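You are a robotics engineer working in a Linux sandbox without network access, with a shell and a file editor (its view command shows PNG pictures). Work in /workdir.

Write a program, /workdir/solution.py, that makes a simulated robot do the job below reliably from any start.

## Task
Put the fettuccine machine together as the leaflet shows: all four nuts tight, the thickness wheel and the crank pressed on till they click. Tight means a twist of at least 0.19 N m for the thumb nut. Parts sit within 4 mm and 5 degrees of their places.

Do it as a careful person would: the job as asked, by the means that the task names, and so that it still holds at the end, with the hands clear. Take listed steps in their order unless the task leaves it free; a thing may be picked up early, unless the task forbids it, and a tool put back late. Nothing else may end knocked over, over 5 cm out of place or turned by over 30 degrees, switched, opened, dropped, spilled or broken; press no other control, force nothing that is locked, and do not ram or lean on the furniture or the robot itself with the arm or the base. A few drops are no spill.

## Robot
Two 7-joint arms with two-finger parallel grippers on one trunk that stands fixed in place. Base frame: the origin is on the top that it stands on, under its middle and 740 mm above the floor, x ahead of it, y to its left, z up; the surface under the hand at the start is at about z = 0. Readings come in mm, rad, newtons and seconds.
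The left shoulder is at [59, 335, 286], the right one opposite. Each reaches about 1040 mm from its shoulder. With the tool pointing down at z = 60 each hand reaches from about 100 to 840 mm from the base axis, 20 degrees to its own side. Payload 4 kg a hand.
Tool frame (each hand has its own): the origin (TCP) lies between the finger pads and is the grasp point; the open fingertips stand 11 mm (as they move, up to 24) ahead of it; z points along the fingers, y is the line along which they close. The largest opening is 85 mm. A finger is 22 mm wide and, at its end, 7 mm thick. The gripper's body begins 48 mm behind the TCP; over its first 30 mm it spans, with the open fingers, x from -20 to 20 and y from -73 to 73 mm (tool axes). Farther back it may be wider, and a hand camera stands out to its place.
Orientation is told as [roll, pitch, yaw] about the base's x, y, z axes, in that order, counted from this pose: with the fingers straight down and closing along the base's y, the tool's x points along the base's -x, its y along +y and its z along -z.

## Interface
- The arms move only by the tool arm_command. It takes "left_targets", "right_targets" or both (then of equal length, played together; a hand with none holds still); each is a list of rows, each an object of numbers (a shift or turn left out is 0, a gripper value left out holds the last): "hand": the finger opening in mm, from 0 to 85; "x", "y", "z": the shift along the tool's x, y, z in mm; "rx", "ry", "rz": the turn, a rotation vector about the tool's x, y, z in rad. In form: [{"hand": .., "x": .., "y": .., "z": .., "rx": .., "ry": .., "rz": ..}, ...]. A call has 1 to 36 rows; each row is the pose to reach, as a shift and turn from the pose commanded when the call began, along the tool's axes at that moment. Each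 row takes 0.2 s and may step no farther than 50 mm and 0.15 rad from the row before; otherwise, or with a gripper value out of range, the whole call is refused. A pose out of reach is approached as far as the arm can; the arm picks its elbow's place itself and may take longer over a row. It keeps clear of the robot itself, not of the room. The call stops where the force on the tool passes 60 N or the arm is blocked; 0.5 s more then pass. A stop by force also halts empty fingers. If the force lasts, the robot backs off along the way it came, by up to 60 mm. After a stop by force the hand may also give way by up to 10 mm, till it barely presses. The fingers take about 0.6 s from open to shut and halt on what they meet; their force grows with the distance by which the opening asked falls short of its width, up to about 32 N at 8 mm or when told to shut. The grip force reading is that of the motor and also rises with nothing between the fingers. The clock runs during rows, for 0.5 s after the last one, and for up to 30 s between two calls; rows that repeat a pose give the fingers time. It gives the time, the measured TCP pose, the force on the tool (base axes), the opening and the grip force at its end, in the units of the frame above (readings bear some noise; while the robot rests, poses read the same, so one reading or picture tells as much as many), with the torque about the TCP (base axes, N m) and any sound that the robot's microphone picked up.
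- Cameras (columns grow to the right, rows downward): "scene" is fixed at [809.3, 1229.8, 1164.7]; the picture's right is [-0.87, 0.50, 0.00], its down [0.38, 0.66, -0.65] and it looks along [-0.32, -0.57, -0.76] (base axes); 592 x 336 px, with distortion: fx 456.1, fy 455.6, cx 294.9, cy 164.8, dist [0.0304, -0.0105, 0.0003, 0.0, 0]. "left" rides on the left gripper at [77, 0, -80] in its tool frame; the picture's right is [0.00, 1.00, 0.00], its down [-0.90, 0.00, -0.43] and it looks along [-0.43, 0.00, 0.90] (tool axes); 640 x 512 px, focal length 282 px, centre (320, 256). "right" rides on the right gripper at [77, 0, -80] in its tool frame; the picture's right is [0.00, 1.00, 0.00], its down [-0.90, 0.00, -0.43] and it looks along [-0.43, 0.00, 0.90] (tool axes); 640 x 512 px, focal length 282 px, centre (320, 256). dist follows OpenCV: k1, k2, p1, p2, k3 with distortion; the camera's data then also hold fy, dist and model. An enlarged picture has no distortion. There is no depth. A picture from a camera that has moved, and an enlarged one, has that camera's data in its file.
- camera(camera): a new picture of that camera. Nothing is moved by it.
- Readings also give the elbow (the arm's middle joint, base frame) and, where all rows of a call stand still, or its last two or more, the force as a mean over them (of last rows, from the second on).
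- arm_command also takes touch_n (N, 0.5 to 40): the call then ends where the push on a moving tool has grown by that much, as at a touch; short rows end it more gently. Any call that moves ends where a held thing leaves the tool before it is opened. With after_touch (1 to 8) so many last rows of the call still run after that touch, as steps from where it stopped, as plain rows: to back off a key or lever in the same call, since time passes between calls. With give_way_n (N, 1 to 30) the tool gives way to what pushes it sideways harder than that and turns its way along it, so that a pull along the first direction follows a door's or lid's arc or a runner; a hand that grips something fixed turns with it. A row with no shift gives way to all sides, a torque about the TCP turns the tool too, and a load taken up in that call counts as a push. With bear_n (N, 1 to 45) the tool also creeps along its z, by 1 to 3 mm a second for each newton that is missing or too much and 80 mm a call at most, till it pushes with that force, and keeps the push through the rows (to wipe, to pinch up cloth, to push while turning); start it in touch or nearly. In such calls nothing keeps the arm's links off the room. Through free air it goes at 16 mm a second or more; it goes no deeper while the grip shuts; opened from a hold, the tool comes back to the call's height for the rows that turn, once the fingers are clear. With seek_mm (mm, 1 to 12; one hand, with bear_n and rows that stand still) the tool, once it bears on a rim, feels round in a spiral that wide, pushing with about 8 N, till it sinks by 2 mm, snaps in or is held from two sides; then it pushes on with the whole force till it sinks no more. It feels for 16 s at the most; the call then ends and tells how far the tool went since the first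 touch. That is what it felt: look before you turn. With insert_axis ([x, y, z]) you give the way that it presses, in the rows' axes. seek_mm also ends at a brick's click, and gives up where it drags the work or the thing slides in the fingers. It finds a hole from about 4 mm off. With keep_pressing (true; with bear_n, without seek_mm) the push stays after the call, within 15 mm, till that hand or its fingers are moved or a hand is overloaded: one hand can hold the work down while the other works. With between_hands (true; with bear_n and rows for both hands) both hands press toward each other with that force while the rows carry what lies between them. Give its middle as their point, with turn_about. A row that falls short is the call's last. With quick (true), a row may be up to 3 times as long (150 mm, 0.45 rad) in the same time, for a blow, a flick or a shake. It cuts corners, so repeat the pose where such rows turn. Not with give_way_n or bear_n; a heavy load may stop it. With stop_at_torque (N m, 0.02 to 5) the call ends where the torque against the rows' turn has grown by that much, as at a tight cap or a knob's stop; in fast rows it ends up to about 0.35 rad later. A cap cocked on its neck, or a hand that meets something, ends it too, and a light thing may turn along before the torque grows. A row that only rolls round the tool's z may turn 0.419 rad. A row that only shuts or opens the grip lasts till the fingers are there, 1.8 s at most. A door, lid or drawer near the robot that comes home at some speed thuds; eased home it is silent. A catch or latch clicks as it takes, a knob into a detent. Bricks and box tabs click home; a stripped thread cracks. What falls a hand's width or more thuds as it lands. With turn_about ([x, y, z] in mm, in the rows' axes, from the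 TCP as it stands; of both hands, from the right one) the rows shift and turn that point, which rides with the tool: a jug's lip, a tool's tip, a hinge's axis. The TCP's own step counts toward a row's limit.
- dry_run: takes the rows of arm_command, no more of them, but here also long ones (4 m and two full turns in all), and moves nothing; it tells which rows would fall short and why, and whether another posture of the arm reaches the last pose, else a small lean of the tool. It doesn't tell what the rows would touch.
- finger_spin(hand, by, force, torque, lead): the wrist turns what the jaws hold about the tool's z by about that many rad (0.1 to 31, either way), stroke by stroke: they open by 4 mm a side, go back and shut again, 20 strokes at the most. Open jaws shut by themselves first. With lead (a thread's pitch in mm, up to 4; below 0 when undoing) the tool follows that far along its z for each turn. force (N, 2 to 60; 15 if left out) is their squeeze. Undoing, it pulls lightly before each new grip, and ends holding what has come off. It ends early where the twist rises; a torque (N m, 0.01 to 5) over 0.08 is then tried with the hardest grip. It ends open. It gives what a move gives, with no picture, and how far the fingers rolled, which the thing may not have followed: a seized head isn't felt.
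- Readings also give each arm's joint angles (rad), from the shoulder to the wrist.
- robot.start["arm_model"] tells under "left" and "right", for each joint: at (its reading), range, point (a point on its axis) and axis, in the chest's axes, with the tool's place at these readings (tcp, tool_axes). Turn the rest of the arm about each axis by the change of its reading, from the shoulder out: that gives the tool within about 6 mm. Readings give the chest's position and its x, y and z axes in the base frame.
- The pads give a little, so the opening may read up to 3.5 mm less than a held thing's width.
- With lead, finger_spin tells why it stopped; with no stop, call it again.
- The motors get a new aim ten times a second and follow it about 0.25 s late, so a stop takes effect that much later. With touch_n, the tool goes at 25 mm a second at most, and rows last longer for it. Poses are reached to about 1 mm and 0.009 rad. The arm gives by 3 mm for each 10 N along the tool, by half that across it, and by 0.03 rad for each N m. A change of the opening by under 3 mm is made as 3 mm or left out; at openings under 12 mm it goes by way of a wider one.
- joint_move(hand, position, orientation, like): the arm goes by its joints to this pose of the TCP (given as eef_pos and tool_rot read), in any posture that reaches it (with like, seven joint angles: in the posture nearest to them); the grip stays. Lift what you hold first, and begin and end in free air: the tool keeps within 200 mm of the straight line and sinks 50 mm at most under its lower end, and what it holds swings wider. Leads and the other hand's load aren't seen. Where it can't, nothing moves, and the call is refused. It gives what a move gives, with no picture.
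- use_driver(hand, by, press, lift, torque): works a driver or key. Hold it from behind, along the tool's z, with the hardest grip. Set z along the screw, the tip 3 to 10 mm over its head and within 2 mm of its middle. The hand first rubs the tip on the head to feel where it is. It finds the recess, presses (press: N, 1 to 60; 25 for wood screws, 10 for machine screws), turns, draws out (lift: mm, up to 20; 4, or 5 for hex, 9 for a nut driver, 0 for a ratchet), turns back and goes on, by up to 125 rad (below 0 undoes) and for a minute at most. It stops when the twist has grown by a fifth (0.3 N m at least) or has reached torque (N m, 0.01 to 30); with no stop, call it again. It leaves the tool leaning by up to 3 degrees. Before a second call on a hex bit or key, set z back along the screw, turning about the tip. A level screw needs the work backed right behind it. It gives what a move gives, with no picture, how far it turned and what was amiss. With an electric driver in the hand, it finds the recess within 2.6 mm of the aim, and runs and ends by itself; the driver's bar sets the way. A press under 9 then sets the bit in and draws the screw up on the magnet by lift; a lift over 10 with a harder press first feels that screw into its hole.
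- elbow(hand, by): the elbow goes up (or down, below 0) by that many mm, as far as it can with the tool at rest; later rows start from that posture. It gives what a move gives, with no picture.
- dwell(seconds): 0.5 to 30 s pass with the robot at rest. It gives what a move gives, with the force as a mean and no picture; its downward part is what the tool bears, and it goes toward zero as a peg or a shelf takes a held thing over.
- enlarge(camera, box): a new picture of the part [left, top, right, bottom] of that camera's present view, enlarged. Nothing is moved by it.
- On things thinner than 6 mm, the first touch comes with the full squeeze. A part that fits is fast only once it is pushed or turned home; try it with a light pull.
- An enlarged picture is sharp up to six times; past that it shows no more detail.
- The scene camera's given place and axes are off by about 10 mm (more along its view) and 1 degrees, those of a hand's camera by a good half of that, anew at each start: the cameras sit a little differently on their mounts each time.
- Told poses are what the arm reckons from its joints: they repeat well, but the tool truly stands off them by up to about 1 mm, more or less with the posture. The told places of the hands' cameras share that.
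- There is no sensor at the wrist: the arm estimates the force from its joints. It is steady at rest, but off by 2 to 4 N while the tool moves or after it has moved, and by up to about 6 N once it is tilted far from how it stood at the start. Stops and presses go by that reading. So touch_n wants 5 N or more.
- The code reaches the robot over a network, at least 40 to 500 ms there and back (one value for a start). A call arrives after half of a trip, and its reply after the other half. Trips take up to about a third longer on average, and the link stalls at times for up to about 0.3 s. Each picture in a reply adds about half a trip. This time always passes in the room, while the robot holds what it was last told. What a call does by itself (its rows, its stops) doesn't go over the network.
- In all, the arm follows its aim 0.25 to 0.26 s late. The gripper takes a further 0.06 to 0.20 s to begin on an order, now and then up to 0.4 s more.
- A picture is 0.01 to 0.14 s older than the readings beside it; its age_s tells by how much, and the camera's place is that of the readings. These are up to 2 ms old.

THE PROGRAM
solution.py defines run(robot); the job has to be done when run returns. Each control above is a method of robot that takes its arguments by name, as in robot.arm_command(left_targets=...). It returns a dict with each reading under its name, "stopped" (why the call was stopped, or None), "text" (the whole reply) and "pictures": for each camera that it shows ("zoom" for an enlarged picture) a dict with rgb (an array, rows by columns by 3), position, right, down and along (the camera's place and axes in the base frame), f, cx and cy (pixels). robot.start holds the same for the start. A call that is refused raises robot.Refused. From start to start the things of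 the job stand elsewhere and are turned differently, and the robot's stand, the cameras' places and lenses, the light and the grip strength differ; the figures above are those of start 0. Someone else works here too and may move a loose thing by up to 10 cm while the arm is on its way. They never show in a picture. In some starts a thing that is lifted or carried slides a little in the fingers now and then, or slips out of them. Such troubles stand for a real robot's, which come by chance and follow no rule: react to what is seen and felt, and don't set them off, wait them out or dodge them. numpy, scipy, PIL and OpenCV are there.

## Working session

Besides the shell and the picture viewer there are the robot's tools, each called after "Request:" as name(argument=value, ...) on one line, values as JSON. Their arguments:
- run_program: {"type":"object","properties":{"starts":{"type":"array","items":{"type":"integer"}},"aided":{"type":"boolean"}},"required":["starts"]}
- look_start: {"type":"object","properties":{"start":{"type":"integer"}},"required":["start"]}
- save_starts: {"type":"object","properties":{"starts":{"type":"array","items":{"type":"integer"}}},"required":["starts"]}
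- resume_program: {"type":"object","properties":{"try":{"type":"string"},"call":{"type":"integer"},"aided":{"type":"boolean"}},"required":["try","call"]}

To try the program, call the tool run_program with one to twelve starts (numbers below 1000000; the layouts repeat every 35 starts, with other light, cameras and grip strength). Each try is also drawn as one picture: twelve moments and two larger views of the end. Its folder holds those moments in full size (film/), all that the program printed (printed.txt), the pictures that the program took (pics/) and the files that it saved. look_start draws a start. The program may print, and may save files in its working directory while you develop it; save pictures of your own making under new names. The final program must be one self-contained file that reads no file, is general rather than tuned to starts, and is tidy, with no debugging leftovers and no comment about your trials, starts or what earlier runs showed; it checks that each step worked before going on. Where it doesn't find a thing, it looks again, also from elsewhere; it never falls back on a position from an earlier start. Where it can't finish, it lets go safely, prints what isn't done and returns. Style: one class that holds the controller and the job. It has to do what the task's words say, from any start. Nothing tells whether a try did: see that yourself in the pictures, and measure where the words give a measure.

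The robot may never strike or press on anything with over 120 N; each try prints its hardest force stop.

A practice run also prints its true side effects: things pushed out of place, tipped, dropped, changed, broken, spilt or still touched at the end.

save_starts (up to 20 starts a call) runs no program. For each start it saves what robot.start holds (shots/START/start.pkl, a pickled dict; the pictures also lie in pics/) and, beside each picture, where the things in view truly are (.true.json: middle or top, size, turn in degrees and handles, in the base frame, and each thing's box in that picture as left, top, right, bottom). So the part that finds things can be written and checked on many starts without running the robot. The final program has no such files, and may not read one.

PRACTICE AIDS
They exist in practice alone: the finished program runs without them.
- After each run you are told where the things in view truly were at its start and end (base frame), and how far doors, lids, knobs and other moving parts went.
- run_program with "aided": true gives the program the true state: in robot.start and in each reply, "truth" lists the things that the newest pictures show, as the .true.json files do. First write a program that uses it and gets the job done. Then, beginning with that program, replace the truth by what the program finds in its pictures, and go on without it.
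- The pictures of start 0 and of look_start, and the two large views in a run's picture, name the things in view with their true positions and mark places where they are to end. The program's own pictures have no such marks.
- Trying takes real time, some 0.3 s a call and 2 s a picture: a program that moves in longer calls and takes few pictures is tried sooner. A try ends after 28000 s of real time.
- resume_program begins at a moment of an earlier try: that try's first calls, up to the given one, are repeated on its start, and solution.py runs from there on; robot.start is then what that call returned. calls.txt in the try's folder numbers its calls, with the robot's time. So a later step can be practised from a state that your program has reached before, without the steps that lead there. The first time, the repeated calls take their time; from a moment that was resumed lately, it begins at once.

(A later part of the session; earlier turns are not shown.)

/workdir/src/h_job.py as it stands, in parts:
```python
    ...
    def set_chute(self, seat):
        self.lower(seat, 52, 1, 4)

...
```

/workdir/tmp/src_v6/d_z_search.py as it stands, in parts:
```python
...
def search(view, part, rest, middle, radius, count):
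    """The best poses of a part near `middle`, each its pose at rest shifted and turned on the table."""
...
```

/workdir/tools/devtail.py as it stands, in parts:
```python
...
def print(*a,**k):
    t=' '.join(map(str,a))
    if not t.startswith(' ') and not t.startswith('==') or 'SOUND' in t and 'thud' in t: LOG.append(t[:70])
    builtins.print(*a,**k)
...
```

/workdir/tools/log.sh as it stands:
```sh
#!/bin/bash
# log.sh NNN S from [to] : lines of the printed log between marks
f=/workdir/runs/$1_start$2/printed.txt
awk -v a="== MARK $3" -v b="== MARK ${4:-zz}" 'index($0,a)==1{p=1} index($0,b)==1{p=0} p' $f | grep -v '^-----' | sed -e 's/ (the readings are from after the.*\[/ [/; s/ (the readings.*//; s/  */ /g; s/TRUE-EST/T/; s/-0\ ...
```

```bash
cd /workdir; for s in 5 20 23 31 55 66 90 101; do echo "=========== $s"; grep -n "SHALLOW\|feed chute:\|ALL DONE\|FAILED" runs/035_start$s/printed.txt | cut -c1-100 | uniq -c -f1 | head -20; done; cat tools/devtail.py
```

```text
=========== 5
      1 49:  SHALLOW 4.2
      1 52:feed chute: it slipped out of the fingers
      3 55:feed chute: it is no longer where it was
      1 65:FAILED the feed chute is not to be seen where it can be taken
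      1 67:feed chute: it slipped out of the fingers | feed chute: it is no longer where it was | feed chute
=========== 20
      3 52:feed chute: it does not go in
      1 71:ALL DONE
      1 73:feed chute: it does not go in | feed chute: it does not go in | feed chute: it does not go in | A
=========== 23
      1 48:  SHALLOW 3.6
      3 53:feed chute: it does not go in
      1 72:ALL DONE
      1 74:feed chute: it does not go in | feed chute: it does not go in | feed chute: it does not go in | A
=========== 31
      1 51:  SHALLOW 4.2
      2 56:feed chute: it does not go in
      4 65:feed chute: it is no longer where it was
      1 81:FAILED the feed chute is not to be seen where it can be taken
      1 83:feed chute: it does not go in | feed chute: it does not go in | feed chute: it is no longer where
=========== 55
      1 45:  SHALLOW 4.2
      1 48:feed chute: it slipped out of the fingers
     11 54:feed chute: it does not go in
      1 115:FAILED the feed chute could not be fitted
      1 117:feed chute: it slipped out of the fingers | feed chute: it does not go in | feed chute: it does 
=========== 66
      1 51:  SHALLOW 4.2
      1 54:feed chute: it slipped out of the fingers
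      1 57:feed chute: it is no longer where it was
      1 65:feed chute: the fingers do not get at it
      1 69:feed chute: it is no longer where it was
      1 72:FAILED the feed chute is not to be seen where it can be taken
      1 74:thickness wheel: the fingers did not close on it as meant | feed chute: it slipped out of the fin
=========== 90
      1 47:  SHALLOW 3.6
      2 53:ALL DONE
=========== 101
      1 46:  SHALLOW 3.6
      1 51:feed chute: it does not go in
      1 57:feed chute: it slipped out of the fingers
      7 64:feed chute: it does not go in
      1 106:ALL DONE
      1 108:feed chute: it does not go in |    [216] SOUND ['heard: thud'] | feed chute: it slipped out of t


import json, pickle, inspect, base64
np.set_printoptions(suppress=True, precision=1, linewidth=200, legacy='1.25')
U = np.array([1, 1, 1, 1 / DEG, 1 / DEG, 1 / DEG])
def true_of(A, name):
    return [t for t in A.now.get('truth') or [] if name in t['name']]
def true_err(A, part, pose):
    ts = true_of(A, part.name.split()[-1] if 'roller' not in part.name else part.name)
    c = carry(pose, (part.shape.points.min(0) + part.shape.points.max(0)) / 2)
    if not ts: return ''
    t = min(ts, key=lambda t: np.linalg.norm(c - t['centre']))
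    return 'TRUE-EST %s tilt %s' % (t['centre'] - c, t.get('tilt'))
def true_tool(A, part, tool, held):
    ts = true_of(A, part.name.split()[-1] if 'roller' not in part.name else part.name)
    c = carry(tool @ held, (part.shape.points.min(0) + part.shape.points.max(0)) / 2)
    if not ts: return ''
    t = min(ts, key=lambda t: np.linalg.norm(c - t['centre']))
    return tool[:3, :3].T @ (t['centre'] - c)
class Dev(Assembler):
    def pick(self, *a):
        super().pick(*a); self.held0 = self.held
    seen = {}
    trace = []
    def watch(self):
        if self.frame is None or not self.now.get('truth'): return
        fr = true_of(self, 'frame')
        if not fr: return
        F = inverse(flat(*fr[0]['centre'][:2], 0, fr[0]['yaw'] * DEG) @ shift(20.5)); self.seen = dict(self.seen)
        for k, (p, s) in enumerate(self.built):
            ts = true_of(self, p.name)
            c = carry(s, (p.shape.points.min(0) + p.shape.points.max(0)) / 2)
            if not ts: continue
            q = min((carry(F, t['centre']) for t in ts), key=lambda q: np.linalg.norm(q - c))
            if np.linalg.norm(q - c) > 24 and len(ts) < sum(b is p for b, _ in self.built): continue
            if k in self.seen and np.linalg.norm(q - self.seen[k]) > 3.5 and np.linalg.norm(self.seen[k] - c) < 24 and np.linalg.norm(q - c) < 60:
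                print('   [%d] MOVED' % self.calls, p.name, q - c, [f.function for f in inspect.stack()[2:6]], 'tool', carry(F, self.tool()[:3, 3]), self.opening())
            if k not in self.seen or np.linalg.norm(q - self.seen[k]) > 3.5: self.seen[k] = q
    shots = 0
    calls = 0
    def call(self, control, **k):
        self.calls += 1; p0 = self.tool()[:3, 3]; t0 = self.now['time']
        try: return super().call(control, **k)
        except self.robot.Refused as e: print('   [%d] REFUSED' % self.calls, control, e, k.get('position'), self.tool()[:3, 3]); raise
        finally:
            t = self.now['text']; r = self.now['stopped']; self.watch(); self.trace.append((self.tool()[:3, 3], np.array(self.now['left_ft_force']))); del self.trace[:-40]
            s = [l for l in t.split('\n') if any(w in l.lower() for w in ('heard', 'sound', 'click', 'thud', 'crack'))]
            if s: print('   [%d] SOUND' % self.calls, s)
            if 'seek_mm' in k: print('   [%d] SEEK' % self.calls, r, '|', [l for l in t.split('\n') if ':' not in l[:22] or 'seek' in l][:3], self.tool()[:3, 3] - p0, self.now['left_ft_force'], 'dt %.1f' % (self.now['time'] - t0))
            if r and 'as much as was asked' not in r: print('   [%d] STOP' % self.calls, control, r[:110], self.tool()[:3, 3])
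    def snap(self, target, zoom=1.0):
        v = super().snap(target, zoom)
        self.shots += 1
        who = [f.function for f in inspect.stack()[1:4] if f.function not in ('look', 'run', '<listcomp>', '<module>', '<lambda>')]
        name = 'v%03d_%s' % (self.shots, who[0] if who else '')
        cv2.imwrite(name + '.png', self.now['pictures']['zoom']['rgb'][..., ::-1])
        pickle.dump(dict(view=tuple(v._replace(image=None)), frame=self.frame, held=self.held, held0=getattr(self,'held0',None), part=self.part and self.part.name, opening=self.opening(), built=[(p.name, s) for p, s in self.built], truth=self.now.get('truth'), target=target), open(name + '.pkl', 'wb'))
        return v
    def spot(self, view, part, *a, **k):
        r = super().spot(view, part, *a, **k)
        print('  v%03d spot %s %.2f' % (self.shots, part.name, r[0]), r[1][:3, 3], step_of(r[1])[3:] / DEG, true_err(self, part, r[1]))
        return r
    def follow_part(self, view):
        h = self.taken; r = super().follow_part(view)
        print('  v%03d hand %.2f' % (self.shots, r), step_of(inverse(h) @ self.held) * U, true_err(self, self.part, view.tool @ self.held), 'NOM', true_tool(self, self.part, view.tool, self.held0))
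        return r
    def follow_frame(self, view):
        f = self.frame; r = super().follow_frame(view)
        e = (step_of(inverse(f) @ self.frame) * U)[[0, 1, 2, 5]]
        if not r or abs(e).max() > 1.2: print('  v%03d frame' % self.shots, r, e)
        return r
    def feel(self, goal, hand='left', *a, **k):
        r = super().feel(goal, hand, *a, **k)
        if r > 1.5: print('  [%d] feel left %.1f' % (self.calls, r), inspect.stack()[1].function, self.now[hand + '_ft_force'])
        return r
    def inspect(self, part, seat):
        r = super().inspect(part, seat)
        print('  v%03d inspect %s %.2f' % (self.shots, part.name, r[0]), r[1] * U, true_err(self, part, self.frame @ seat))
        return r
    def install(self, part, seat, *a):
        self.mark('%02d' % len(self.built), part.name); super().install(part, seat, *a)
    def tighten_nut(self, seat, step):
        y = lambda: [t['yaw'] for t in true_of(self, 'nut') if np.linalg.norm(carry(self.frame, seat[:3, 3]) - t['centre']) < 25]
        a = y(); c = self.calls; r = super().tighten_nut(seat, step); print('   tighten', r, a, y(), 'calls', self.calls - c); return r
    def press(self, d):
        p = self.tool()[:3, 3]; c = self.calls; self.trace = []; r = super().press(d); print('   trace', ' '.join('%.1f/%.0f' % (d @ (q - p), -d @ f) for q, f in self.trace)); print('   press', self.clicked, self.calls - c, self.now['left_ft_force'], self.now['right_ft_force'], 'opening', self.opening(), 'moved', self.tool()[:3, 3] - p); return r
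    def grips_true(self, *a):
        r = super().grips_true(*a)
        if not r: print('  v%03d grip is off' % self.shots)
        return r
    def calibrate(self):
        super().calibrate(); print('  mount', step_of(self.mount) * U, self.frame[:2, 3], [(t['centre'], t['yaw']) for t in true_of(self, 'frame')])
    def find_frame(self):
        r = super().find_frame(); print('  v%03d found frame' % self.shots, self.frame[:2, 3], '%.1f' % (yaw_of(self.frame) / DEG)); return r
    def mark(self, tag, note=''):
        print('== MARK', tag, note, 'call', self.calls, 't', self.now['time'])
    @classmethod
    def resume(cls, robot, blob, calls=None):
        A = cls.__new__(cls); A.part = None; A.clicked = False; A.__dict__.update(pickle.loads(base64.b64decode(blob))); A.robot = robot; A.fallen = []; A.mishaps = (RuntimeError, robot.Refused); A.now = dict(robot.start)
        parts = {p.name: p for p in globals().values() if isinstance(p, Part)}
        A.built = [(parts[n], q) for n, q in A.built]; A.part = parts.get(A.part); A.calls = calls or A.calls
        return A
_align = align
def align(views, part, pose, others=NO_SOLIDS, *a):
    r = _align(views, part, pose, others, *a)
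    if len(views) > 1: print('       hover', step_of(inverse(pose) @ r) * U, 'z %.1f' % r[2, 3], ['%.2f' % likeness(v, part, r, others) for v in views])
    return r

import builtins
LOG=[]
def print(*a,**k):
    t=' '.join(map(str,a))
    if not t.startswith(' ') and not t.startswith('==') or 'SOUND' in t and 'thud' in t: LOG.append(t[:70])
    builtins.print(*a,**k)
def finish():
    builtins.print(' '*2400); builtins.print(' | '.join(LOG)[-700:])
```

```bash
cd /workdir; tools/log.sh 035 20 04 | head -90
```

```text
== MARK 04 feed chute call 176 t 424.2
 v028 spot feed chute 0.65 [208.3 -26.9 6.5] [-1.5 -1.2 77.9] T [-0.1 -0.2 0.6] tilt 2
 hover [ 0 0 0.4 0 0 0 ] z 6.9 ['0.65', '0.56']
 v031 hand 0.75 [-0.5 0.8 -1.1 -0.8 1.1 0.8] T [0 -0.8 0.3] tilt 1 NOM [-0.3 0.8 1.7]
 v032 hand 0.73 [-0.5 1.8 -1.7 -0.7 0.9 0.5] T [ 0 -0.1 0.6] tilt 0 NOM [-0.8 0.1 2.6]
 [204] feel left 5.3 lower [-0.5, -0.8, 1.8]
feed chute: it does not go in
 v033 found frame [352.2 312.6] 84.7
 v034 hand 0.76 [-1.1 1.5 -1.4 -0.7 1.6 1.3] T [-0.4 0.3 0.5] tilt 1 NOM [-1. 0.2 2.6]
 v035 hand 0.75 [-1. 1.3 -1.3 -0.9 1.6 1.2] T [-0.1 -0.7 -0.1] tilt 1 NOM [-0.2 0.9 2.7]
 [218] feel left 6.3 lower [0.5, -1.1, 0.5]
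feed chute: it does not go in
 v036 found frame [352.3 312.6] 84.7
 v037 hand 0.76 [-1.2 2.1 -2.1 -0.8 1.6 1.2] T [-0.1 0 0.4] tilt 0 NOM [-0.7 0.5 3.4]
 v038 hand 0.76 [-1.1 1.4 -1.6 -0.8 1.8 1.3] T [0 -0.4 0.1] tilt 0 NOM [-0.2 0.7 2.8]
 [232] feel left 6.2 lower [0.3, -2.1, 0.2]
feed chute: it does not go in
 v039 found frame [352.4 312.7] 84.7
 [241] feel left 14.5 put_down [0.4, 0.1, 0.8]
 v040 spot feed chute 0.46 [191.6 671.4 14.8] [-44.3 44.6 -82.2] T [0 2. 9.9] tilt 56
 hover [-1.9 -7.7 5. 0 -0.4 0.3] z 23.9 ['0.76', '0.65']
 v043 hand 0.73 [-0.7 2.7 -4.4 1.2 1.3 0.8] T [ 0.1 -1. 0.5] tilt 2 NOM [1.1 1. 3.5]
 v044 hand 0.75 [-0.7 2.3 -4.2 1.2 1.2 0.7] T [ 0.2 -0.2 1. ] tilt 0 NOM [0.8 0.3 2.8]
 [271] feel left 3.2 lower [-3.9, -0.7, 9.3]
 v045 inspect feed chute 0.80 [-0.5 -0.1 1.1 -1.6 0.1 0 ] T [-1. -0.4 0.5] tilt 2
ALL DONE
 
feed chute: it does not go in | feed chute: it does not go in | feed chute: it does not go in | ALL DONE
```

```bash
cd /workdir; for s in 23 90 101 55; do echo "=========== $s"; tools/log.sh 035 $s 04 | grep -v "found frame" | head -34; done
```

```text
=========== 23
== MARK 04 feed chute call 186 t 477.9
 v029 spot feed chute 0.59 [251.9 16.4 6.9] [-1.5 -1.2 76.3] T [ 0.1 -0.3 0.2] tilt 2
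 SHALLOW 3.6
 hover [ 0.1 -0.2 0.7 0 0 0 ] z 7.6 ['0.57', '0.54']
 v032 hand 0.62 [-3.4 6.7 -6.4 0.8 4.2 3.7] T [-0.9 0.1 -0.6] tilt 4 NOM [-0.8 1.8 9.7]
 v033 hand 0.56 [-3.9 6.1 -6.3 0.9 4.8 4.7] T [-1.3 0.7 -1.6] tilt 1 NOM [-0.1 1.8 10.1]
 [214] feel left 5.6 lower [1.7, -0.2, 1.1]
feed chute: it does not go in
 v035 hand 0.51 [-5.5 8. -8.3 1.2 5.8 4.9] T [-1.5 -0.2 -1.4] tilt 1 NOM [-0.3 3.5 12.7]
 v036 hand 0.46 [-4.4 4.4 -4.9 -0.1 4.9 4. ] T [-4. 0.3 -4.9] tilt 2 NOM [ 0 2.9 13.1]
 [228] feel left 29.6 lower [-0.2, 1.6, -0.1]
feed chute: it does not go in
 v038 hand 0.61 [-4.7 6.6 -7.4 -0.5 5.7 5.1] T [-1. 0.3 -0.8] tilt 1 NOM [-0.4 2.6 11.8]
 v039 hand 0.48 [-4.9 6.9 -7.6 0.6 5.5 4.7] T [-1.3 0 -1.2] tilt 0 NOM [-0.1 2.9 11.6]
 [242] feel left 4.8 lower [0.2, 1.5, 2.3]
feed chute: it does not go in
 [251] feel left 17.3 put_down [0.5, 1.8, -1.5]
 v041 spot feed chute 0.48 [241.6 717.9 15.1] [-44.6 44.1 -81.3] T [0 2.6 9.5] tilt 56
 hover [-2.4 -6.7 6.2 0 0 0 ] z 24.1 ['0.69', '0.59']
 v044 hand 0.72 [-1. 1.1 -3.3 1.1 1.1 0.7] T [-0.2 -0.3 -0.1] tilt 2 NOM [1.6 0.7 2.5]
 v045 hand 0.69 [-1.1 1.4 -3.4 1.3 1.1 0.7] T [ 0.6 -0.5 0 ] tilt 0 NOM [1.9 1.1 1.9]
 [281] feel left 3.4 lower [-0.6, 0.9, 1.5]
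 v046 inspect feed chute 0.67 [-0.2 0 0.9 -1.6 0.1 0.1] T [-1.4 0.4 0.3] tilt 2
ALL DONE
 
feed chute: it does not go in | feed chute: it does not go in | feed chute: it does not go in | ALL DONE
=========== 90
== MARK 04 feed chute call 177 t 383.6
 v028 spot feed chute 0.56 [207.3 -29.7 6.8] [-1.5 -1.2 78. ] T [0.8 2.7 0.4] tilt 2
 SHALLOW 3.6
 hover [ 0.6 -0.1 0.6 0 0 0 ] z 7.4 ['0.50', '0.41']
 v031 hand 0.67 [-3.3 5.5 -6.2 0.2 3.8 3.4] T [0 0.2 -0.4] tilt 4 NOM [0.3 1.8 8.5]
 v032 hand 0.65 [-3.7 5.2 -6.3 0 3.8 3.3] T [-0.2 0 -0.5] tilt 0 NOM [0.5 2.3 8.8]
 [205] feel left 3.8 lower [0.0, -1.4, 0.8]
 v033 inspect feed chute 0.82 [-0.2 -0.2 1. -1.6 0 0 ] T [-0.4 -0.1 0.3] tilt 2
ALL DONE
 
ALL DONE
=========== 101
== MARK 04 feed chute call 175 t 389.5
 v028 spot feed chute 0.73 [244.6 38.8 6.9] [-1.5 -1.3 85.3] T [ 0.1 -0.2 0.3] tilt 2
 SHALLOW 3.6
 hover [ 0.2 -0.1 0.5 0 0 0 ] z 7.4 ['0.71', '0.53']
 v031 hand 0.64 [-4. 7.7 -7.5 1. 5.1 4.5] T [-0.9 -0.5 -0.6] tilt 5 NOM [-0.8 2.7 11. ]
 v032 hand 0.64 [-4.6 7.7 -8.2 0.9 5.3 4.8] T [0 0.1 -1.1] tilt 1 NOM [ 0.6 2.7 11.4]
 [203] feel left 4.3 lower [2.2, 3.6, 2.5]
feed chute: it does not go in
 v034 hand 0.36 [-5.6 8.1 -9.1 2.5 5.7 4.3] T [-6.5 -2.2 -6.6] tilt 5 NOM [ 0.2 6.6 19. ]
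 v035 hand 0.32 [-5.9 8.1 -9.8 2.7 5.8 4.3] T [-6.3 -1.3 -6.5] tilt 5 NOM [ 0.5 5.9 19.2]
 [216] SOUND ['heard: thud']
 [216] STOP joint_move stopped (left hand): the held thing left the tool; the commanded pose is now the measured one [314.9 787.6 249.9]
feed chute: it slipped out of the fingers
 v036 spot feed chute 0.38 [193.4 719.7 7.1] [ -35.8 56.6 -104.2] T [ 5.2 6.7 16.5] tilt 49
 v037 spot feed chute 0.87 [200.1 727.6 14.8] [ -20.8 52.6 -104.1] T [0.2 0.3 0.5] tilt 49
 hover [0 -0.2 0.2 -0.3 0 0 ] z 15.0 ['0.86', '0.79']
 v040 hand 0.74 [-1. 0.7 -1.1 -1.1 1.5 1.1] T [ 0.3 -0.1 0.1] tilt 2 NOM [0.1 0.5 2. ]
 v041 hand 0.74 [-0.9 0.5 -1.4 -1.3 1.5 1.1] T [-0.2 -0.7 -0.3] tilt 1 NOM [0.3 1.1 2.9]
 [249] feel left 5.4 lower [0.9, 3.4, 2.6]
feed chute: it does not go in
 v043 hand 0.78 [-1.4 0.8 -1.5 -1.1 1.6 1.2] T [-0.2 -0.3 -0.5] tilt 1 NOM [0.3 1.1 3.1]
 v044 hand 0.79 [-1. 0.8 -1.6 -1.3 1.3 0.8] T [ 1. -0.4 -0.2] tilt 0 NOM [1.1 0.8 2.4]
 [263] feel left 5.0 lower [-1.3, 3.6, 2.8]
feed chute: it does not go in
 v046 hand 0.69 [-0.8 0.5 -1.5 -1.3 1.5 1.2] T [-0.5 -0.8 0.3] tilt 0 NOM [-0.3 1. 2.7]
 v047 hand 0.74 [-0.8 0.9 -1.8 -1.2 1.3 0.9] T [ 0.8 -0.4 0.4] tilt 0 NOM [0.5 0.6 2.1]
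 [277] feel left 4.8 lower [-0.1, 4.5, 2.7]
feed chute: it does not go in
 [286] feel left 13.4 put_down [2.2, 1.8, 1.3]
 v049 spot feed chute 0.57 [239.5 720 15.2] [-44.4 44.5 -81.9] T [1.1 3. 9.4] tilt 56
 hover [-2.2 -7. 6.1 0 -0.1 0 ] z 24.3 ['0.81', '0.70']
 v052 hand 0.73 [-0.9 3.7 -3.3 1.6 1.2 0.9] T [ 0.3 -0.5 0 ] tilt 2 NOM [0.2 0.8 3.3]
 v053 hand 0.77 [-0.9 3.2 -3.2 1.4 1.2 0.8] T [ 0.8 0 -0.4] tilt 1 NOM [1. 0.3 3.2]
 [316] feel left 24.5 lower [-1.5, 3.4, 2.3]
=========== 55
== MARK 04 feed chute call 175 t 434.9
 v028 spot feed chute 0.52 [206.8 -29.7 7. ] [-1.5 -1.2 78. ] T [1.3 2.7 0.1] tilt 2
 SHALLOW 4.2
 hover [ 0.1 -0.1 0.5 0 0 0 ] z 7.5 ['0.51', '0.43']
 [194] STOP arm_command stopped in row 5 (left hand): the held thing left the tool; the commanded pose is now the measured one [182.7 -90.8 201.2]
feed chute: it slipped out of the fingers
 v031 spot feed chute 0.59 [179.4 -28.8 3.9] [-46.7 -40.5 74.6] T [1.5 0.5 0.7] tilt 58
 hover [ 0.3 -0.5 -0.1 0 0 0 ] z 4.3 ['0.55', '0.59']
 v034 hand 0.75 [-1.4 3. -1.5 -0.7 1.5 1.3] T [ 1.1 0.4 0 ] tilt 2 NOM [-0.6 0.4 3. ]
 v035 hand 0.72 [-1.4 2.2 -1. -0.8 1.9 1.9] T [ 0 0.7 -0.6] tilt 0 NOM [-0.8 0.1 3.5]
 [223] feel left 6.0 lower [0.2, 3.0, 0.7]
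feed chute: it does not go in
 v037 hand 0.74 [-1.7 3. -1.4 -0.5 2.3 2.2] T [ 0.7 -0.2 -1.2] tilt 0 NOM [-0.1 1.2 3.9]
 v038 hand 0.74 [-1.8 2.8 -1.1 -0.6 2.1 2. ] T [ 0.1 0.6 -0.4] tilt 1 NOM [-1.1 0.5 3.6]
 [237] feel left 6.3 lower [1.5, 2.3, 1.3]
feed chute: it does not go in
 v040 hand 0.75 [-1.8 2.9 -1.3 -0.6 2.3 2.1] T [ 0.4 -0.2 -0.7] tilt 0 NOM [-0.7 1.3 3.7]
 v041 hand 0.75 [-1.9 2.7 -1.1 -0.7 2.2 2. ] T [-0.2 0 -0.3] tilt 1 NOM [-1.4 1.2 3.6]
 [251] feel left 6.2 lower [0.8, 1.2, 0.9]
feed chute: it does not go in
 [260] feel left 15.1 put_down [0.8, 0.8, 0.3]
 v043 spot feed chute 0.52 [188. 668.8 15.4] [-44.6 44.2 -81.3] T [1.6 2.7 9.2] tilt 56
 hover [-2.3 -6.5 6.2 0 -0.1 0 ] z 24.2 ['0.73', '0.67']
 v046 hand 0.74 [-1.2 3.3 -2.2 1.2 1.4 1.2] T [ 0.1 -0.2 -0.3] tilt 2 NOM [-0.4 0.8 2.9]
 v047 hand 0.74 [-1. 3.3 -2.1 1. 1.4 1.1] T [ 0.9 -0.4 -0.1] tilt 0 NOM [0 0.8 2.2]
 [290] feel left 5.0 lower [0.5, 1.7, 0.8]
feed chute: it does not go in
 v049 hand 0.76 [-1.4 3.5 -2.5 1.3 1.7 1.5] T [ 0.9 0.1 -0.2] tilt 0 NOM [0.2 0.7 2.6]
 v050 hand 0.76 [-1.5 3.8 -2.1 1.2 1.6 1.3] T [ 0.9 0.5 -0.5] tilt 1 NOM [-0.1 0.3 2.9]
 [304] feel left 4.8 lower [1.0, 2.5, 0.2]
feed chute: it does not go in
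 v052 hand 0.77 [-1.4 3.6 -2.1 1.1 1.6 1.3] T [ 0.3 -0.2 -0.7] tilt 0 NOM [-0.3 0.9 3.4]
 v053 hand 0.74 [-1.3 3.8 -2.4 1.3 1.6 1.4] T [ 0.7 0.5 -0.2] tilt 0 NOM [-0.2 0.2 3. ]
 [318] feel left 4.9 lower [0.7, 2.1, 0.9]
```

```bash
cd /workdir; for s in 0 4 20 23 25 27 28 29 31 33; do echo "=========== $s"; tools/log.sh 033 $s 13 14 | grep -v "found frame" | head -9; done; for s in 5 31 66; do echo "=========== 035 $s"; tools/log.sh 035 $s 04 | grep -v "found frame" | head -20; done
```

```text
=========== 0
== MARK 13 feed chute call 580 t 1927.7
 v089 spot feed chute 0.66 [253.7 17.3 6.3] [-1.4 -1.4 90.6] T [-0.9 0 0.9] tilt 3
 hover [ 0 -0.1 0 0 0 -0.1] z 6.3 ['0.66', '0.63']
 v092 hand 0.73 [-1.4 -0.1 -1.4 -0.6 1.2 0.7] T [-0.9 -0.2 0.5] tilt 2 NOM [-0.2 0.9 1.8]
 v093 hand 0.78 [-1.2 0.2 -1.5 -0.4 1.3 0.8] T [-0.1 -0.3 0.9] tilt 0 NOM [0 0.9 1. ]
 v094 inspect feed chute 0.82 [-0.7 -0.2 1.1 -1.7 0.1 0 ] T [-1.8 -0.3 0.7] tilt 2
=========== 4
== MARK 13 feed chute call 613 t 2394.1
 v093 spot feed chute 0.48 [220.9 -22.5 6.6] [-1.5 -1.3 80.5] T [1.5 2.7 0.6] tilt 3
 hover [-0.1 0.2 -0.3 0 0 -0.2] z 6.3 ['0.47', '0.46']
 v096 hand 0.79 [-1.3 -0.7 -0.3 -1.1 1.2 0.2] T [-0.1 0.1 1. ] tilt 2 NOM [-0.3 0.3 0.1]
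 v096 frame True [-1.3 0.5 0.2 0 ]
 v097 hand 0.77 [-1.1 -0.3 -0.5 -1.1 1.3 0.2] T [0.6 0.3 0.3] tilt 0 NOM [ 0.5 -0.2 0.5]
 v098 inspect feed chute 0.83 [-0.4 -0.3 1.6 -1.8 0.3 0 ] T [-0.5 0.3 0.4] tilt 2
=========== 20
== MARK 13 feed chute call 582 t 2054.3
 v092 spot feed chute 0.63 [207.4 -26.6 6.3] [-1.5 -1.2 77.8] T [-0.2 -0.5 0.9] tilt 3
 hover [-0.1 0 0.6 0 0 0 ] z 6.9 ['0.63', '0.64']
 v095 hand 0.78 [-0.9 0.5 -1.4 -0.4 1.2 0.7] T [ 0.2 -0.2 0.1] tilt 2 NOM [0.6 0.5 1.5]
 v096 hand 0.78 [-0.8 0.4 -1.5 -0.6 1.3 0.8] T [-0.2 -0.4 0 ] tilt 0 NOM [0.4 0.7 2. ]
 v097 inspect feed chute 0.82 [-0.2 -0.2 1. -1.7 0 0 ] T [-1.5 -0.3 0.1] tilt 2
=========== 23
== MARK 13 feed chute call 641 t 2318.0
 v101 spot feed chute 0.55 [252. 16.5 6.5] [-1.5 -1.2 76.2] T [0 -0.3 0.6] tilt 3
 hover [0 0.3 0.3 0 0 0 ] z 6.8 ['0.53', '0.54']
 v104 hand 0.76 [-0.8 0.6 -0.6 -0.5 1. 0.6] T [ 0.5 0.2 -0.3] tilt 1 NOM [0.3 0.1 1.2]
 v105 hand 0.71 [-0.7 0.6 -1.3 -0.6 1.3 0.8] T [0.5 0.3 0.4] tilt 1 NOM [ 0.3 -0.1 1.3]
 v106 inspect feed chute 0.73 [-0.2 0.1 0.5 -1.6 0.2 0.1] T [-1.3 -0.1 0.2] tilt 2
=========== 25
== MARK 13 feed chute call 584 t 2103.0
 v089 spot feed chute 0.51 [249. 4.8 8.4] [-1.4 -1.4 87.1] T [-1.2 4.7 -1.3] tilt 3
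 hover [ 0.4 0.4 -1.2 0 0 0 ] z 7.2 ['0.51', '0.42']
 v092 hand 0.72 [-1.1 2. -2.4 -0.2 1.1 0.8] T [-0.4 -0.4 0.7] tilt 1 NOM [-0.7 1.1 3. ]
 v093 hand 0.71 [-1.3 2.7 -2.5 -0.1 1.4 1. ] T [0.4 0.2 0.3] tilt 1 NOM [-0.3 0.5 3.2]
 v094 inspect feed chute 0.80 [-1.1 -0.1 0.7 -1.6 -0.2 0.1] T [-1.8 -0.7 0.2] tilt 2
=========== 27
== MARK 13 feed chute call 585 t 1986.7
 v089 spot feed chute 0.61 [222.6 -36.2 6.8] [-1.5 -1.3 79.7] T [0.7 0 0.4] tilt 3
 hover [ 0.1 -0.1 0.7 0 0 0 ] z 7.4 ['0.61', '0.63']
 v092 hand 0.78 [-3.6 6.4 -6.1 1.7 3.5 3.1] T [ 0.5 0.4 -0.5] tilt 4 NOM [0.4 1.8 7.5]
 v092 frame True [-0.7 -1.4 0.1 -0.1]
 v093 hand 0.77 [-3.4 6.4 -6.1 1.6 3.6 3.2] T [ 0.2 0 -0.5] tilt 1 NOM [0.2 2.1 7.8]
 v094 inspect feed chute 0.80 [-0.6 -0.3 1.8 -1.6 0 -0.1] T [-0.3 0.1 0.5] tilt 2
=========== 28
== MARK 13 feed chute call 574 t 2023.9
 v088 spot feed chute 0.60 [256. 5.7 6.6] [-1.4 -1.4 90.2] T [-0.2 0.4 0.6] tilt 3
 hover [ 0 0 -0.2 0 0 -0.1] z 6.4 ['0.59', '0.52']
 v091 hand 0.73 [-0.8 0.6 -0.7 -0.5 0.5 -0.1] T [0.2 0.1 0.9] tilt 1 NOM [-0.6 0.2 0.6]
 v092 hand 0.74 [-1.3 0.1 -0.5 -0.7 1. 0.3] T [-0.2 0.3 1. ] tilt 1 NOM [-0.8 0.4 0.5]
 [601] feel left 1.6 lower [-5.0, -0.5, 4.6]
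 v093 inspect feed chute 0.75 [-1.1 -0.1 1.4 -1.6 0.1 0 ] T [-1.3 -0.4 0.8] tilt 2
=========== 29
== MARK 13 feed chute call 575 t 1893.1
 v088 spot feed chute 0.57 [245.6 22.8 6.3] [-1.4 -1.4 88.6] T [0.2 1.4 0.8] tilt 3
 hover [ 0.1 0 0.1 0 0 0 ] z 6.4 ['0.58', '0.54']
 v091 hand 0.64 [-1.7 2.7 -2.2 -0.2 1.5 1.2] T [0.4 0.2 0.5] tilt 2 NOM [-0.7 0.9 3. ]
 v092 hand 0.62 [-1.5 2.9 -2.5 -0.3 1.7 1.6] T [0.7 0.5 0.7] tilt 1 NOM [-0.6 0.3 3.1]
 v093 inspect feed chute 0.70 [-0.9 0 0.8 -1.5 -0.3 0 ] T [-2.1 -0.7 0.6] tilt 2
=========== 31
== MARK 13 feed chute call 570 t 1954.8
 v089 spot feed chute 0.64 [244.4 37.5 6.1] [-1.5 -1.3 85.4] T [0.3 1.2 1.1] tilt 3
 hover [ 0.2 0 0.8 0 0 0.1] z 6.9 ['0.64', '0.59']
 v092 hand 0.77 [-1.1 2.3 -1.5 -0.1 0.9 0.9] T [0.5 0.9 0.4] tilt 1 NOM [-0.6 -0.1 2.1]
 v093 hand 0.75 [-1.2 2.8 -1.6 -0.1 1.1 1. ] T [0.6 1. 0.6] tilt 1 NOM [-1. -0.1 2.4]
 v094 inspect feed chute 0.81 [-0.8 -0.1 1. -1.7 -0.1 0 ] T [-1. 0.1 0.5] tilt 2
=========== 33
== MARK 13 feed chute call 644 t 2219.1
 v099 spot feed chute 0.59 [262.9 10.1 9.8] [-1.4 -1.4 89.2] T [-1.1 2.4 -2.6] tilt 3
 hover [ 1.2 0.7 -2.3 0 0 0.1] z 7.5 ['0.64', '0.57']
 v102 hand 0.18 [-4.7 4.5 -4.9 -0.6 5.3 4.4] T [-22.4 -9.3 -5.3] tilt 30 NOM [-14.1 9.7 26.7]
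 v102 frame True [ 0.9 -1.3 0 0.1]
 v103 hand 0.23 [-4.7 2.7 -4.9 -1.8 5.5 4.4] T [-23.6 -6.4 -4.8] tilt 29 NOM [-13.8 9.1 26.3]
 v104 inspect feed chute 0.09 [-0.1 -0.8 -0.3 0.7 -0.2 0 ] T [ -7.1 -5.7 -109.4] tilt 105
feed chute: it does not sit in its place
 v105 spot feed chute 0.27 [290.5 432.1 136.1] [ -4.5 83.3 -153.4] T [ -66.1 -56. -106.5] tilt 105
=========== 035 5
== MARK 04 feed chute call 189 t 477.9
 v029 spot feed chute 0.55 [243.1 16.6 6.9] [-1.5 -1.3 80.7] T [ 0.3 -1.3 0.2] tilt 2
 SHALLOW 4.2
 hover [0 -0.2 0.4 0 0 -0.1] z 7.3 ['0.54', '0.46']
 [207] STOP arm_command stopped in row 5 (left hand): the held thing left the tool; the commanded pose is now the measured one [221.5 -46.1 128.5]
feed chute: it slipped out of the fingers
 v032 spot feed chute 0.41 [220.9 18.4 7.5] [-34. -33.1 83.9] T [ 3.6 -0.8 -5.5] tilt 71
 hover [-0.1 1.1 -1.3 0 0.2 -0.2] z 5.8 ['0.37', '0.23']
feed chute: it is no longer where it was
 v034 spot feed chute 0.47 [226.9 18.3 -4.1] [-44.9 -43.7 80.5] T [-0.5 -0.7 18.8] tilt 71
 hover [ 0.1 -0.6 0.5 0 0 0 ] z -3.3 ['0.46', '0.28']
feed chute: it is no longer where it was
 v036 spot feed chute 0.36 [201.4 19.2 -1.2] [-1.4 -1.4 88.4] T [ 1.3 -1. -26.6] tilt 71
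 hover [-0.1 0.1 -1.4 0 0 -0.2] z -2.6 ['0.37', '0.06']
feed chute: it is no longer where it was
 v038 spot feed chute 0.26 [148.1 17.7 9.2] [ -1.4 1.4 -91.6] T [ -2.9 2.1 -37. ] tilt 71
 v039 spot feed chute 0.34 [217. 14.4 8.8] [-55. -53.2 76. ] T [ 8.3 2.9 17.6] tilt 71
 v040 spot feed chute 0.23 [140.4 18.8 5.7] [-22.4 23.3 -90 ] T [-12. 1.9 -15.5] tilt 71
FAILED the feed chute is not to be seen where it can be taken
 
=========== 035 31
== MARK 04 feed chute call 176 t 403.9
 v028 spot feed chute 0.69 [244.5 37.6 6.4] [-1.5 -1.3 85.3] T [0.2 1.1 0.8] tilt 2
 SHALLOW 4.2
 hover [ 0 -0.1 0.4 0 0 -0.1] z 6.8 ['0.70', '0.54']
 v031 hand 0.47 [-5.4 8.3 -8.8 2.4 5.5 4.6] T [-2. 0.1 -1.3] tilt 5 NOM [-0.3 3.1 12.4]
 v032 hand 0.47 [-4.8 4.6 -6. 0.6 5. 4. ] T [-4.4 1.6 -3.9] tilt 2 NOM [-0.2 2.1 13.1]
 [204] feel left 29.8 lower [1.8, -2.2, -1.3]
feed chute: it does not go in
 v034 hand 0.44 [-5.7 5.9 -8.5 0.7 5.7 4.4] T [-3.3 0.9 -2.6] tilt 4 NOM [ 0.6 3. 14.1]
 v035 hand 0.44 [-5.6 5.6 -7.9 0.3 5.6 4.2] T [-4. 0.7 -3.4] tilt 3 NOM [ 0.4 3.4 14.7]
 [218] feel left 5.4 lower [3.5, -2.3, -1.9]
feed chute: it does not go in
 [221] STOP joint_move stopped (left hand): the held thing left the tool; the commanded pose is now the measured one [284.9 310.6 341.6]
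 v036 spot feed chute 0.44 [359. 264.7 94. ] [-70 1.4 -2. ] T [-17. 4.9 -67.5] tilt 56
 hover [0 0.3 -0.2 0 -0.2 0.1] z 93.6 ['0.44', '0.14']
feed chute: it is no longer where it was
 v039 spot feed chute 0.38 [361.2 264.4 96.9] [-70 1. -1.5] T [-18.7 5.3 -70.4] tilt 56
 hover [ 1. -3. 0 0 -0.8 0.3] z 99.7 ['0.34', '0.18']
feed chute: it is no longer where it was
 v042 spot feed chute 0.43 [342.7 265.2 95.2] [-70 1.4 -2.1] T [ -0.9 4.4 -68.8] tilt 56
=========== 035 66
== MARK 04 feed chute call 193 t 478.3
 v030 spot feed chute 0.66 [245.8 38.2 6.7] [-1.5 -1.3 85.2] T [-1.1 0.4 0.5] tilt 2
 SHALLOW 4.2
 hover [0 0 0.5 0 0 0 ] z 7.2 ['0.66', '0.50']
 [211] STOP arm_command stopped in row 5 (left hand): the held thing left the tool; the commanded pose is now the measured one [228.4 -25.3 127.9]
feed chute: it slipped out of the fingers
 v033 spot feed chute 0.44 [218. 31.5 4.5] [-31.6 -37. 93.8] T [ 3.9 1.4 -2.5] tilt 71
 hover [ 0.1 1.1 -0.9 0 0 0 ] z 3.1 ['0.43', '0.25']
feed chute: it is no longer where it was
 v035 spot feed chute 0.56 [224.8 33.4 -4.8] [-41.7 -48.8 89.8] T [-1. -0.3 19.4] tilt 71
 hover [-0.4 -5.7 2.6 0 -0.1 0.1] z 1.4 ['0.37', '0.40']
 [240] feel left 13.7 pick [-0.4, -1.0, 3.6]
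 hover [ 0 -2.5 0.2 0 0 0 ] z 3.7 ['0.42', '0.45']
 [250] feel left 4.0 pick [0.2, 0.0, 3.9]
 hover [-1.2 -5. 3.5 -4.1 0.2 0.4] z 9.8 ['0.26', '0.49']
 [260] feel left 3.2 pick [-1.0, 0.0, 2.9]
feed chute: the fingers do not get at it
 v039 spot feed chute 0.32 [151.5 6.2 9. ] [ -2.2 4. -80.6] T [ -9.7 14. -35.8] tilt 71
 v040 spot feed chute 0.39 [224.6 32.8 -5.1] [-21.2 -25.3 97.8] T [-7.7 -0.7 -4.8] tilt 71
 hover [-0.7 0.1 -0.1 0 0 0 ] z -5.2 ['0.39', '0.08']
```

```bash
cd /workdir; grep -h "STOP finger_spin" runs/033_*/printed.txt | sed 's/^ *\[[0-9]*\] //; s/\[.*//' | cut -c1-130 | sort | uniq -c; tools/log.sh 033 20 08 10 | cut -c1-170; python3 - <<'E'
import re,glob,numpy as np
a=[];b=[]
for f in glob.glob('/workdir/runs/033_*/printed.txt'):
    L=open(f).read().split('\n'); prev=False
    for l in L:
        if l.startswith('== MARK'): prev=False
        if 'tighten' in l: prev=True
        m=re.search(r'inspect thumb nut ([\d.]+) \[([^\]]*)\]',l)
        if m: (b if prev else a).append((float(m[1]),float(m[2].split()[2])))
a=np.array(a);b=np.array(b)
print(np.sort(a[:,1]),np.sort(b[:,1]),np.sort(b[:,0])[:8])
E
grep -h SEEK runs/035_*/printed.txt | cut -c1-260 | head -30
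```

```text
      1 STOP finger_spin it turns too hard, or the strokes slip, at about 0.64 N m 
      1 STOP finger_spin it turns too hard, or the strokes slip, at about 0.65 N m 
      1 STOP finger_spin it turns too hard, or the strokes slip, at about 0.67 N m 
      1 STOP finger_spin it turns too hard, or the strokes slip, at about 0.73 N m 
     46 STOP finger_spin the twist at the wrist rose to the torque asked for 
== MARK 08 thumb nut call 331 t 655.3
 v063 spot thumb nut 0.81 [378. 492.1 3. ] [0 0 -0.] T [ 0 -0.1 1.3] tilt 0
 hover [ 0.4 0.1 1.2 0 0 0 ] z 4.2 ['0.80', '0.57']
 v065 hand 0.54 [-0.1 0 -0.7 0 0 0 ] T [-0.1 -0.8 0.4] tilt 1 NOM [0.9 0 0.3]
 v066 hand 0.51 [-0.1 0.2 -0.7 0 0 0 ] T [ 0.2 -0.4 0.3] tilt 0 NOM [ 0.5 -0.1 0.4]
 v067 inspect thumb nut 0.75 [-0.3 1.7 1.7 -0.4 -0.2 0 ] T [0.2 0.4 5.3] tilt 0
 [369] STOP finger_spin the twist at the wrist rose to the torque asked for [423.5 221.3 164. ]
 tighten False [174.0] [154.0] calls 8
 v068 inspect thumb nut 0.78 [-0.3 0.4 0.1 0 0 0 ] T [-0.2 -0.5 -0.4] tilt 0
 tighten True [154.0] [139.0] calls 6
== MARK 09 thumb nut call 381 t 977.2
 v069 spot thumb nut 0.81 [378.4 547.5 3.1] [ 0 0 -0.] T [ 0.6 -0.5 1.2] tilt 0
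 hover [ 0.5 -0.1 1.5 0 0 0 ] z 4.6 ['0.81', '0.59']
 v071 hand 0.55 [ 2.7 0.1 -1.5 0 0 0 ] T [ 0 -2.3 1.2] tilt 1 NOM [-0.5 -0.2 0.3]
 v072 hand 0.46 [ 2.7 0 -2. 0 0 0 ] T [-0.5 -2. 2. ] tilt 1 NOM [-0.6 0.3 0 ]
 [406] feel left 2.5 lower [-0.2, 0.3, 4.3]
 v073 inspect thumb nut 0.80 [ 0.1 0.7 3.8 -0.2 0 0 ] T [-0.7 0.5 5.4] tilt 0
 [420] STOP finger_spin the twist at the wrist rose to the torque asked for [279.5 408. 165.6]
 tighten False [175.0] [149.0] calls 8
 v074 inspect thumb nut 0.82 [ 0 -0.1 0 -0.1 0.1 0 ] T [-0.5 0.2 -0.6] tilt 0
 tighten True [149.0] [139.0] calls 6
[0.1 0.2 1.4 1.5 1.6 1.6 1.6 1.6 1.7 1.7 1.7 1.8 1.8 1.8 1.8 1.8 1.8 2.
 3.6 3.6 3.7 3.7 3.8 3.8 3.8 3.8 3.8 3.8 3.8 3.8 3.8 3.8 3.9 3.9 3.9 3.9
 3.9 4.  4.  4.  4.1 4.1 4.1 4.1 4.2 4.2 4.3 4.3] [-0.4 -0.3 -0.3 -0.3 -0.3 -0.3 -0.3 -0.3 -0.2 -0.2 -0.2 -0.2 -0.2 -0.2
 -0.2 -0.2 -0.2 -0.2 -0.2 -0.2 -0.1 -0.1 -0.1 -0.1 -0.1 -0.1 -0.1 -0.1
 -0.1 -0.1 -0.   0.   0.  -0.   0.   0.  -0.   0.1  0.1  0.1  0.1  0.1
  0.2  0.3  0.4  0.4] [0.63 0.64 0.68 0.71 0.71 0.72 0.72 0.73]
   [89] SEEK stopped in row 3 (left hand): it sank and bears again, or is held from two sides; the commanded pose is now the measured one | ["left joints allow a turn about the tool's z of: [4.014, -1.92]", 'the left tool went since the first touch: [-0.6, 0.7
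   [122] SEEK stopped in row 3 (left hand): it sank and bears again, or is held from two sides; the commanded pose is now the measured one | ["left joints allow a turn about the tool's z of: [4.887, -1.047]", 'the left tool went since the first touch: [-2.8, -
   [58] SEEK stopped in row 3 (left hand): it sank and bears again, or is held from two sides; the commanded pose is now the measured one | ["left joints allow a turn about the tool's z of: [2.967, -5.76]", 'the left tool went since the first touch: [-0.4, -2.
   [91] SEEK stopped in row 3 (left hand): it sank and bears again, or is held from two sides; the commanded pose is now the measured one | ["left joints allow a turn about the tool's z of: [1.047, -5.061]", 'the left tool went since the first touch: [-1.7, 1.
   [124] SEEK stopped in row 3 (left hand): it sank and bears again, or is held from two sides; the commanded pose is now the measured one | ["left joints allow a turn about the tool's z of: [1.745, -4.189]", 'the left tool went since the first touch: [-2.1, -
   [69] SEEK stopped in row 3 (left hand): it sank and bears again, or is held from two sides; the commanded pose is now the measured one | ["left joints allow a turn about the tool's z of: [2.967, -5.76]", 'the left tool went since the first touch: [-0.2, 1.6
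   [133] SEEK stopped in row 3 (left hand): it sank and bears again, or is held from two sides; the commanded pose is now the measured one | ["left joints allow a turn about the tool's z of: [1.92, -4.189]", 'the left tool went since the first touch: [0.6, 0.2
   [166] SEEK stopped in row 3 (left hand): it sank and bears again, or is held from two sides; the commanded pose is now the measured one | ["left joints allow a turn about the tool's z of: [3.491, -5.76]", 'the left tool went since the first touch: [0.7, 2.0
   [58] SEEK stopped in row 3 (left hand): it sank and bears again, or is held from two sides; the commanded pose is now the measured one | ["left joints allow a turn about the tool's z of: [2.967, -5.76]", 'the left tool went since the first touch: [-1.5, -1.
   [90] SEEK stopped in row 3 (left hand): it sank and bears again, or is held from two sides; the commanded pose is now the measured one | ["left joints allow a turn about the tool's z of: [4.014, -1.92]", 'the left tool went since the first touch: [-0.2, 0.1
   [123] SEEK stopped in row 3 (left hand): it sank and bears again, or is held from two sides; the commanded pose is now the measured one | ["left joints allow a turn about the tool's z of: [4.887, -1.222]", 'the left tool went since the first touch: [2.6, 1.
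   [156] SEEK stopped in row 3 (left hand): it sank and bears again, or is held from two sides; the commanded pose is now the measured one | ["left joints allow a turn about the tool's z of: [3.316, -5.934]", 'the left tool went since the first touch: [-1.6, 1
   [101] SEEK stopped in row 3 (left hand): it sank and bears again, or is held from two sides; the commanded pose is now the measured one | ["left joints allow a turn about the tool's z of: [0.873, -5.061]", 'the left tool went since the first touch: [0.0, -2
   [134] SEEK stopped in row 3 (left hand): it sank and bears again, or is held from two sides; the commanded pose is now the measured one | ["left joints allow a turn about the tool's z of: [1.571, -4.363]", 'the left tool went since the first touch: [-2.9, -
   [167] SEEK stopped in row 3 (left hand): it sank and bears again, or is held from two sides; the commanded pose is now the measured one | ["left joints allow a turn about the tool's z of: [3.316, -5.934]", 'the left tool went since the first touch: [-0.4, 1
   [90] SEEK stopped in row 3 (left hand): it sank and bears again, or is held from two sides; the commanded pose is now the measured one | ["left joints allow a turn about the tool's z of: [4.189, -1.745]", 'the left tool went since the first touch: [-1.7, -2
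   [123] SEEK stopped in row 3 (left hand): it sank and bears again, or is held from two sides; the commanded pose is now the measured one | ["left joints allow a turn about the tool's z of: [1.745, -4.189]", 'the left tool went since the first touch: [-1.9, -
   [58] SEEK stopped in row 3 (left hand): it sank and bears again, or is held from two sides; the commanded pose is now the measured one | ["left joints allow a turn about the tool's z of: [2.967, -5.76]", 'the left tool went since the first touch: [-1.8, -2.
   [91] SEEK stopped in row 3 (left hand): it sank and bears again, or is held from two sides; the commanded pose is now the measured one | ["left joints allow a turn about the tool's z of: [0.873, -5.061]", 'the left tool went since the first touch: [0.6, 1.5
   [124] SEEK stopped in row 3 (left hand): it sank and bears again, or is held from two sides; the commanded pose is now the measured one | ["left joints allow a turn about the tool's z of: [1.745, -4.189]", 'the left tool went since the first touch: [1.9, 1.
   [90] SEEK stopped in row 3 (left hand): it sank and bears again, or is held from two sides; the commanded pose is now the measured one | ["left joints allow a turn about the tool's z of: [4.189, -1.745]", 'the left tool went since the first touch: [-1.2, -1
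   [123] SEEK stopped in row 3 (left hand): it sank and bears again, or is held from two sides; the commanded pose is now the measured one | ["left joints allow a turn about the tool's z of: [5.061, -1.047]", 'the left tool went since the first touch: [1.9, 1.
   [157] SEEK stopped in row 3 (left hand): it sank and bears again, or is held from two sides; the commanded pose is now the measured one | ["left joints allow a turn about the tool's z of: [3.491, -5.76]", 'the left tool went since the first touch: [-0.5, 1.
```

```bash
cd /workdir; cp -r src tmp/src_v7; sed -i 's/self.lower(seat, 52, 1, 4)/self.lower(seat, 52, 1, 8)/' src/h_job.py; grep -n "52, 1" src/h_job.py; cat tmp/full.py; tools/build.sh tmp/full.py; grep -n "self.looks > " solution.py
```

```text
397:        self.lower(seat, 52, 1, 8)
def run(robot):
    A=Dev(robot)
    A.work()
    finish()
895:                    if self.looks > 50:
```

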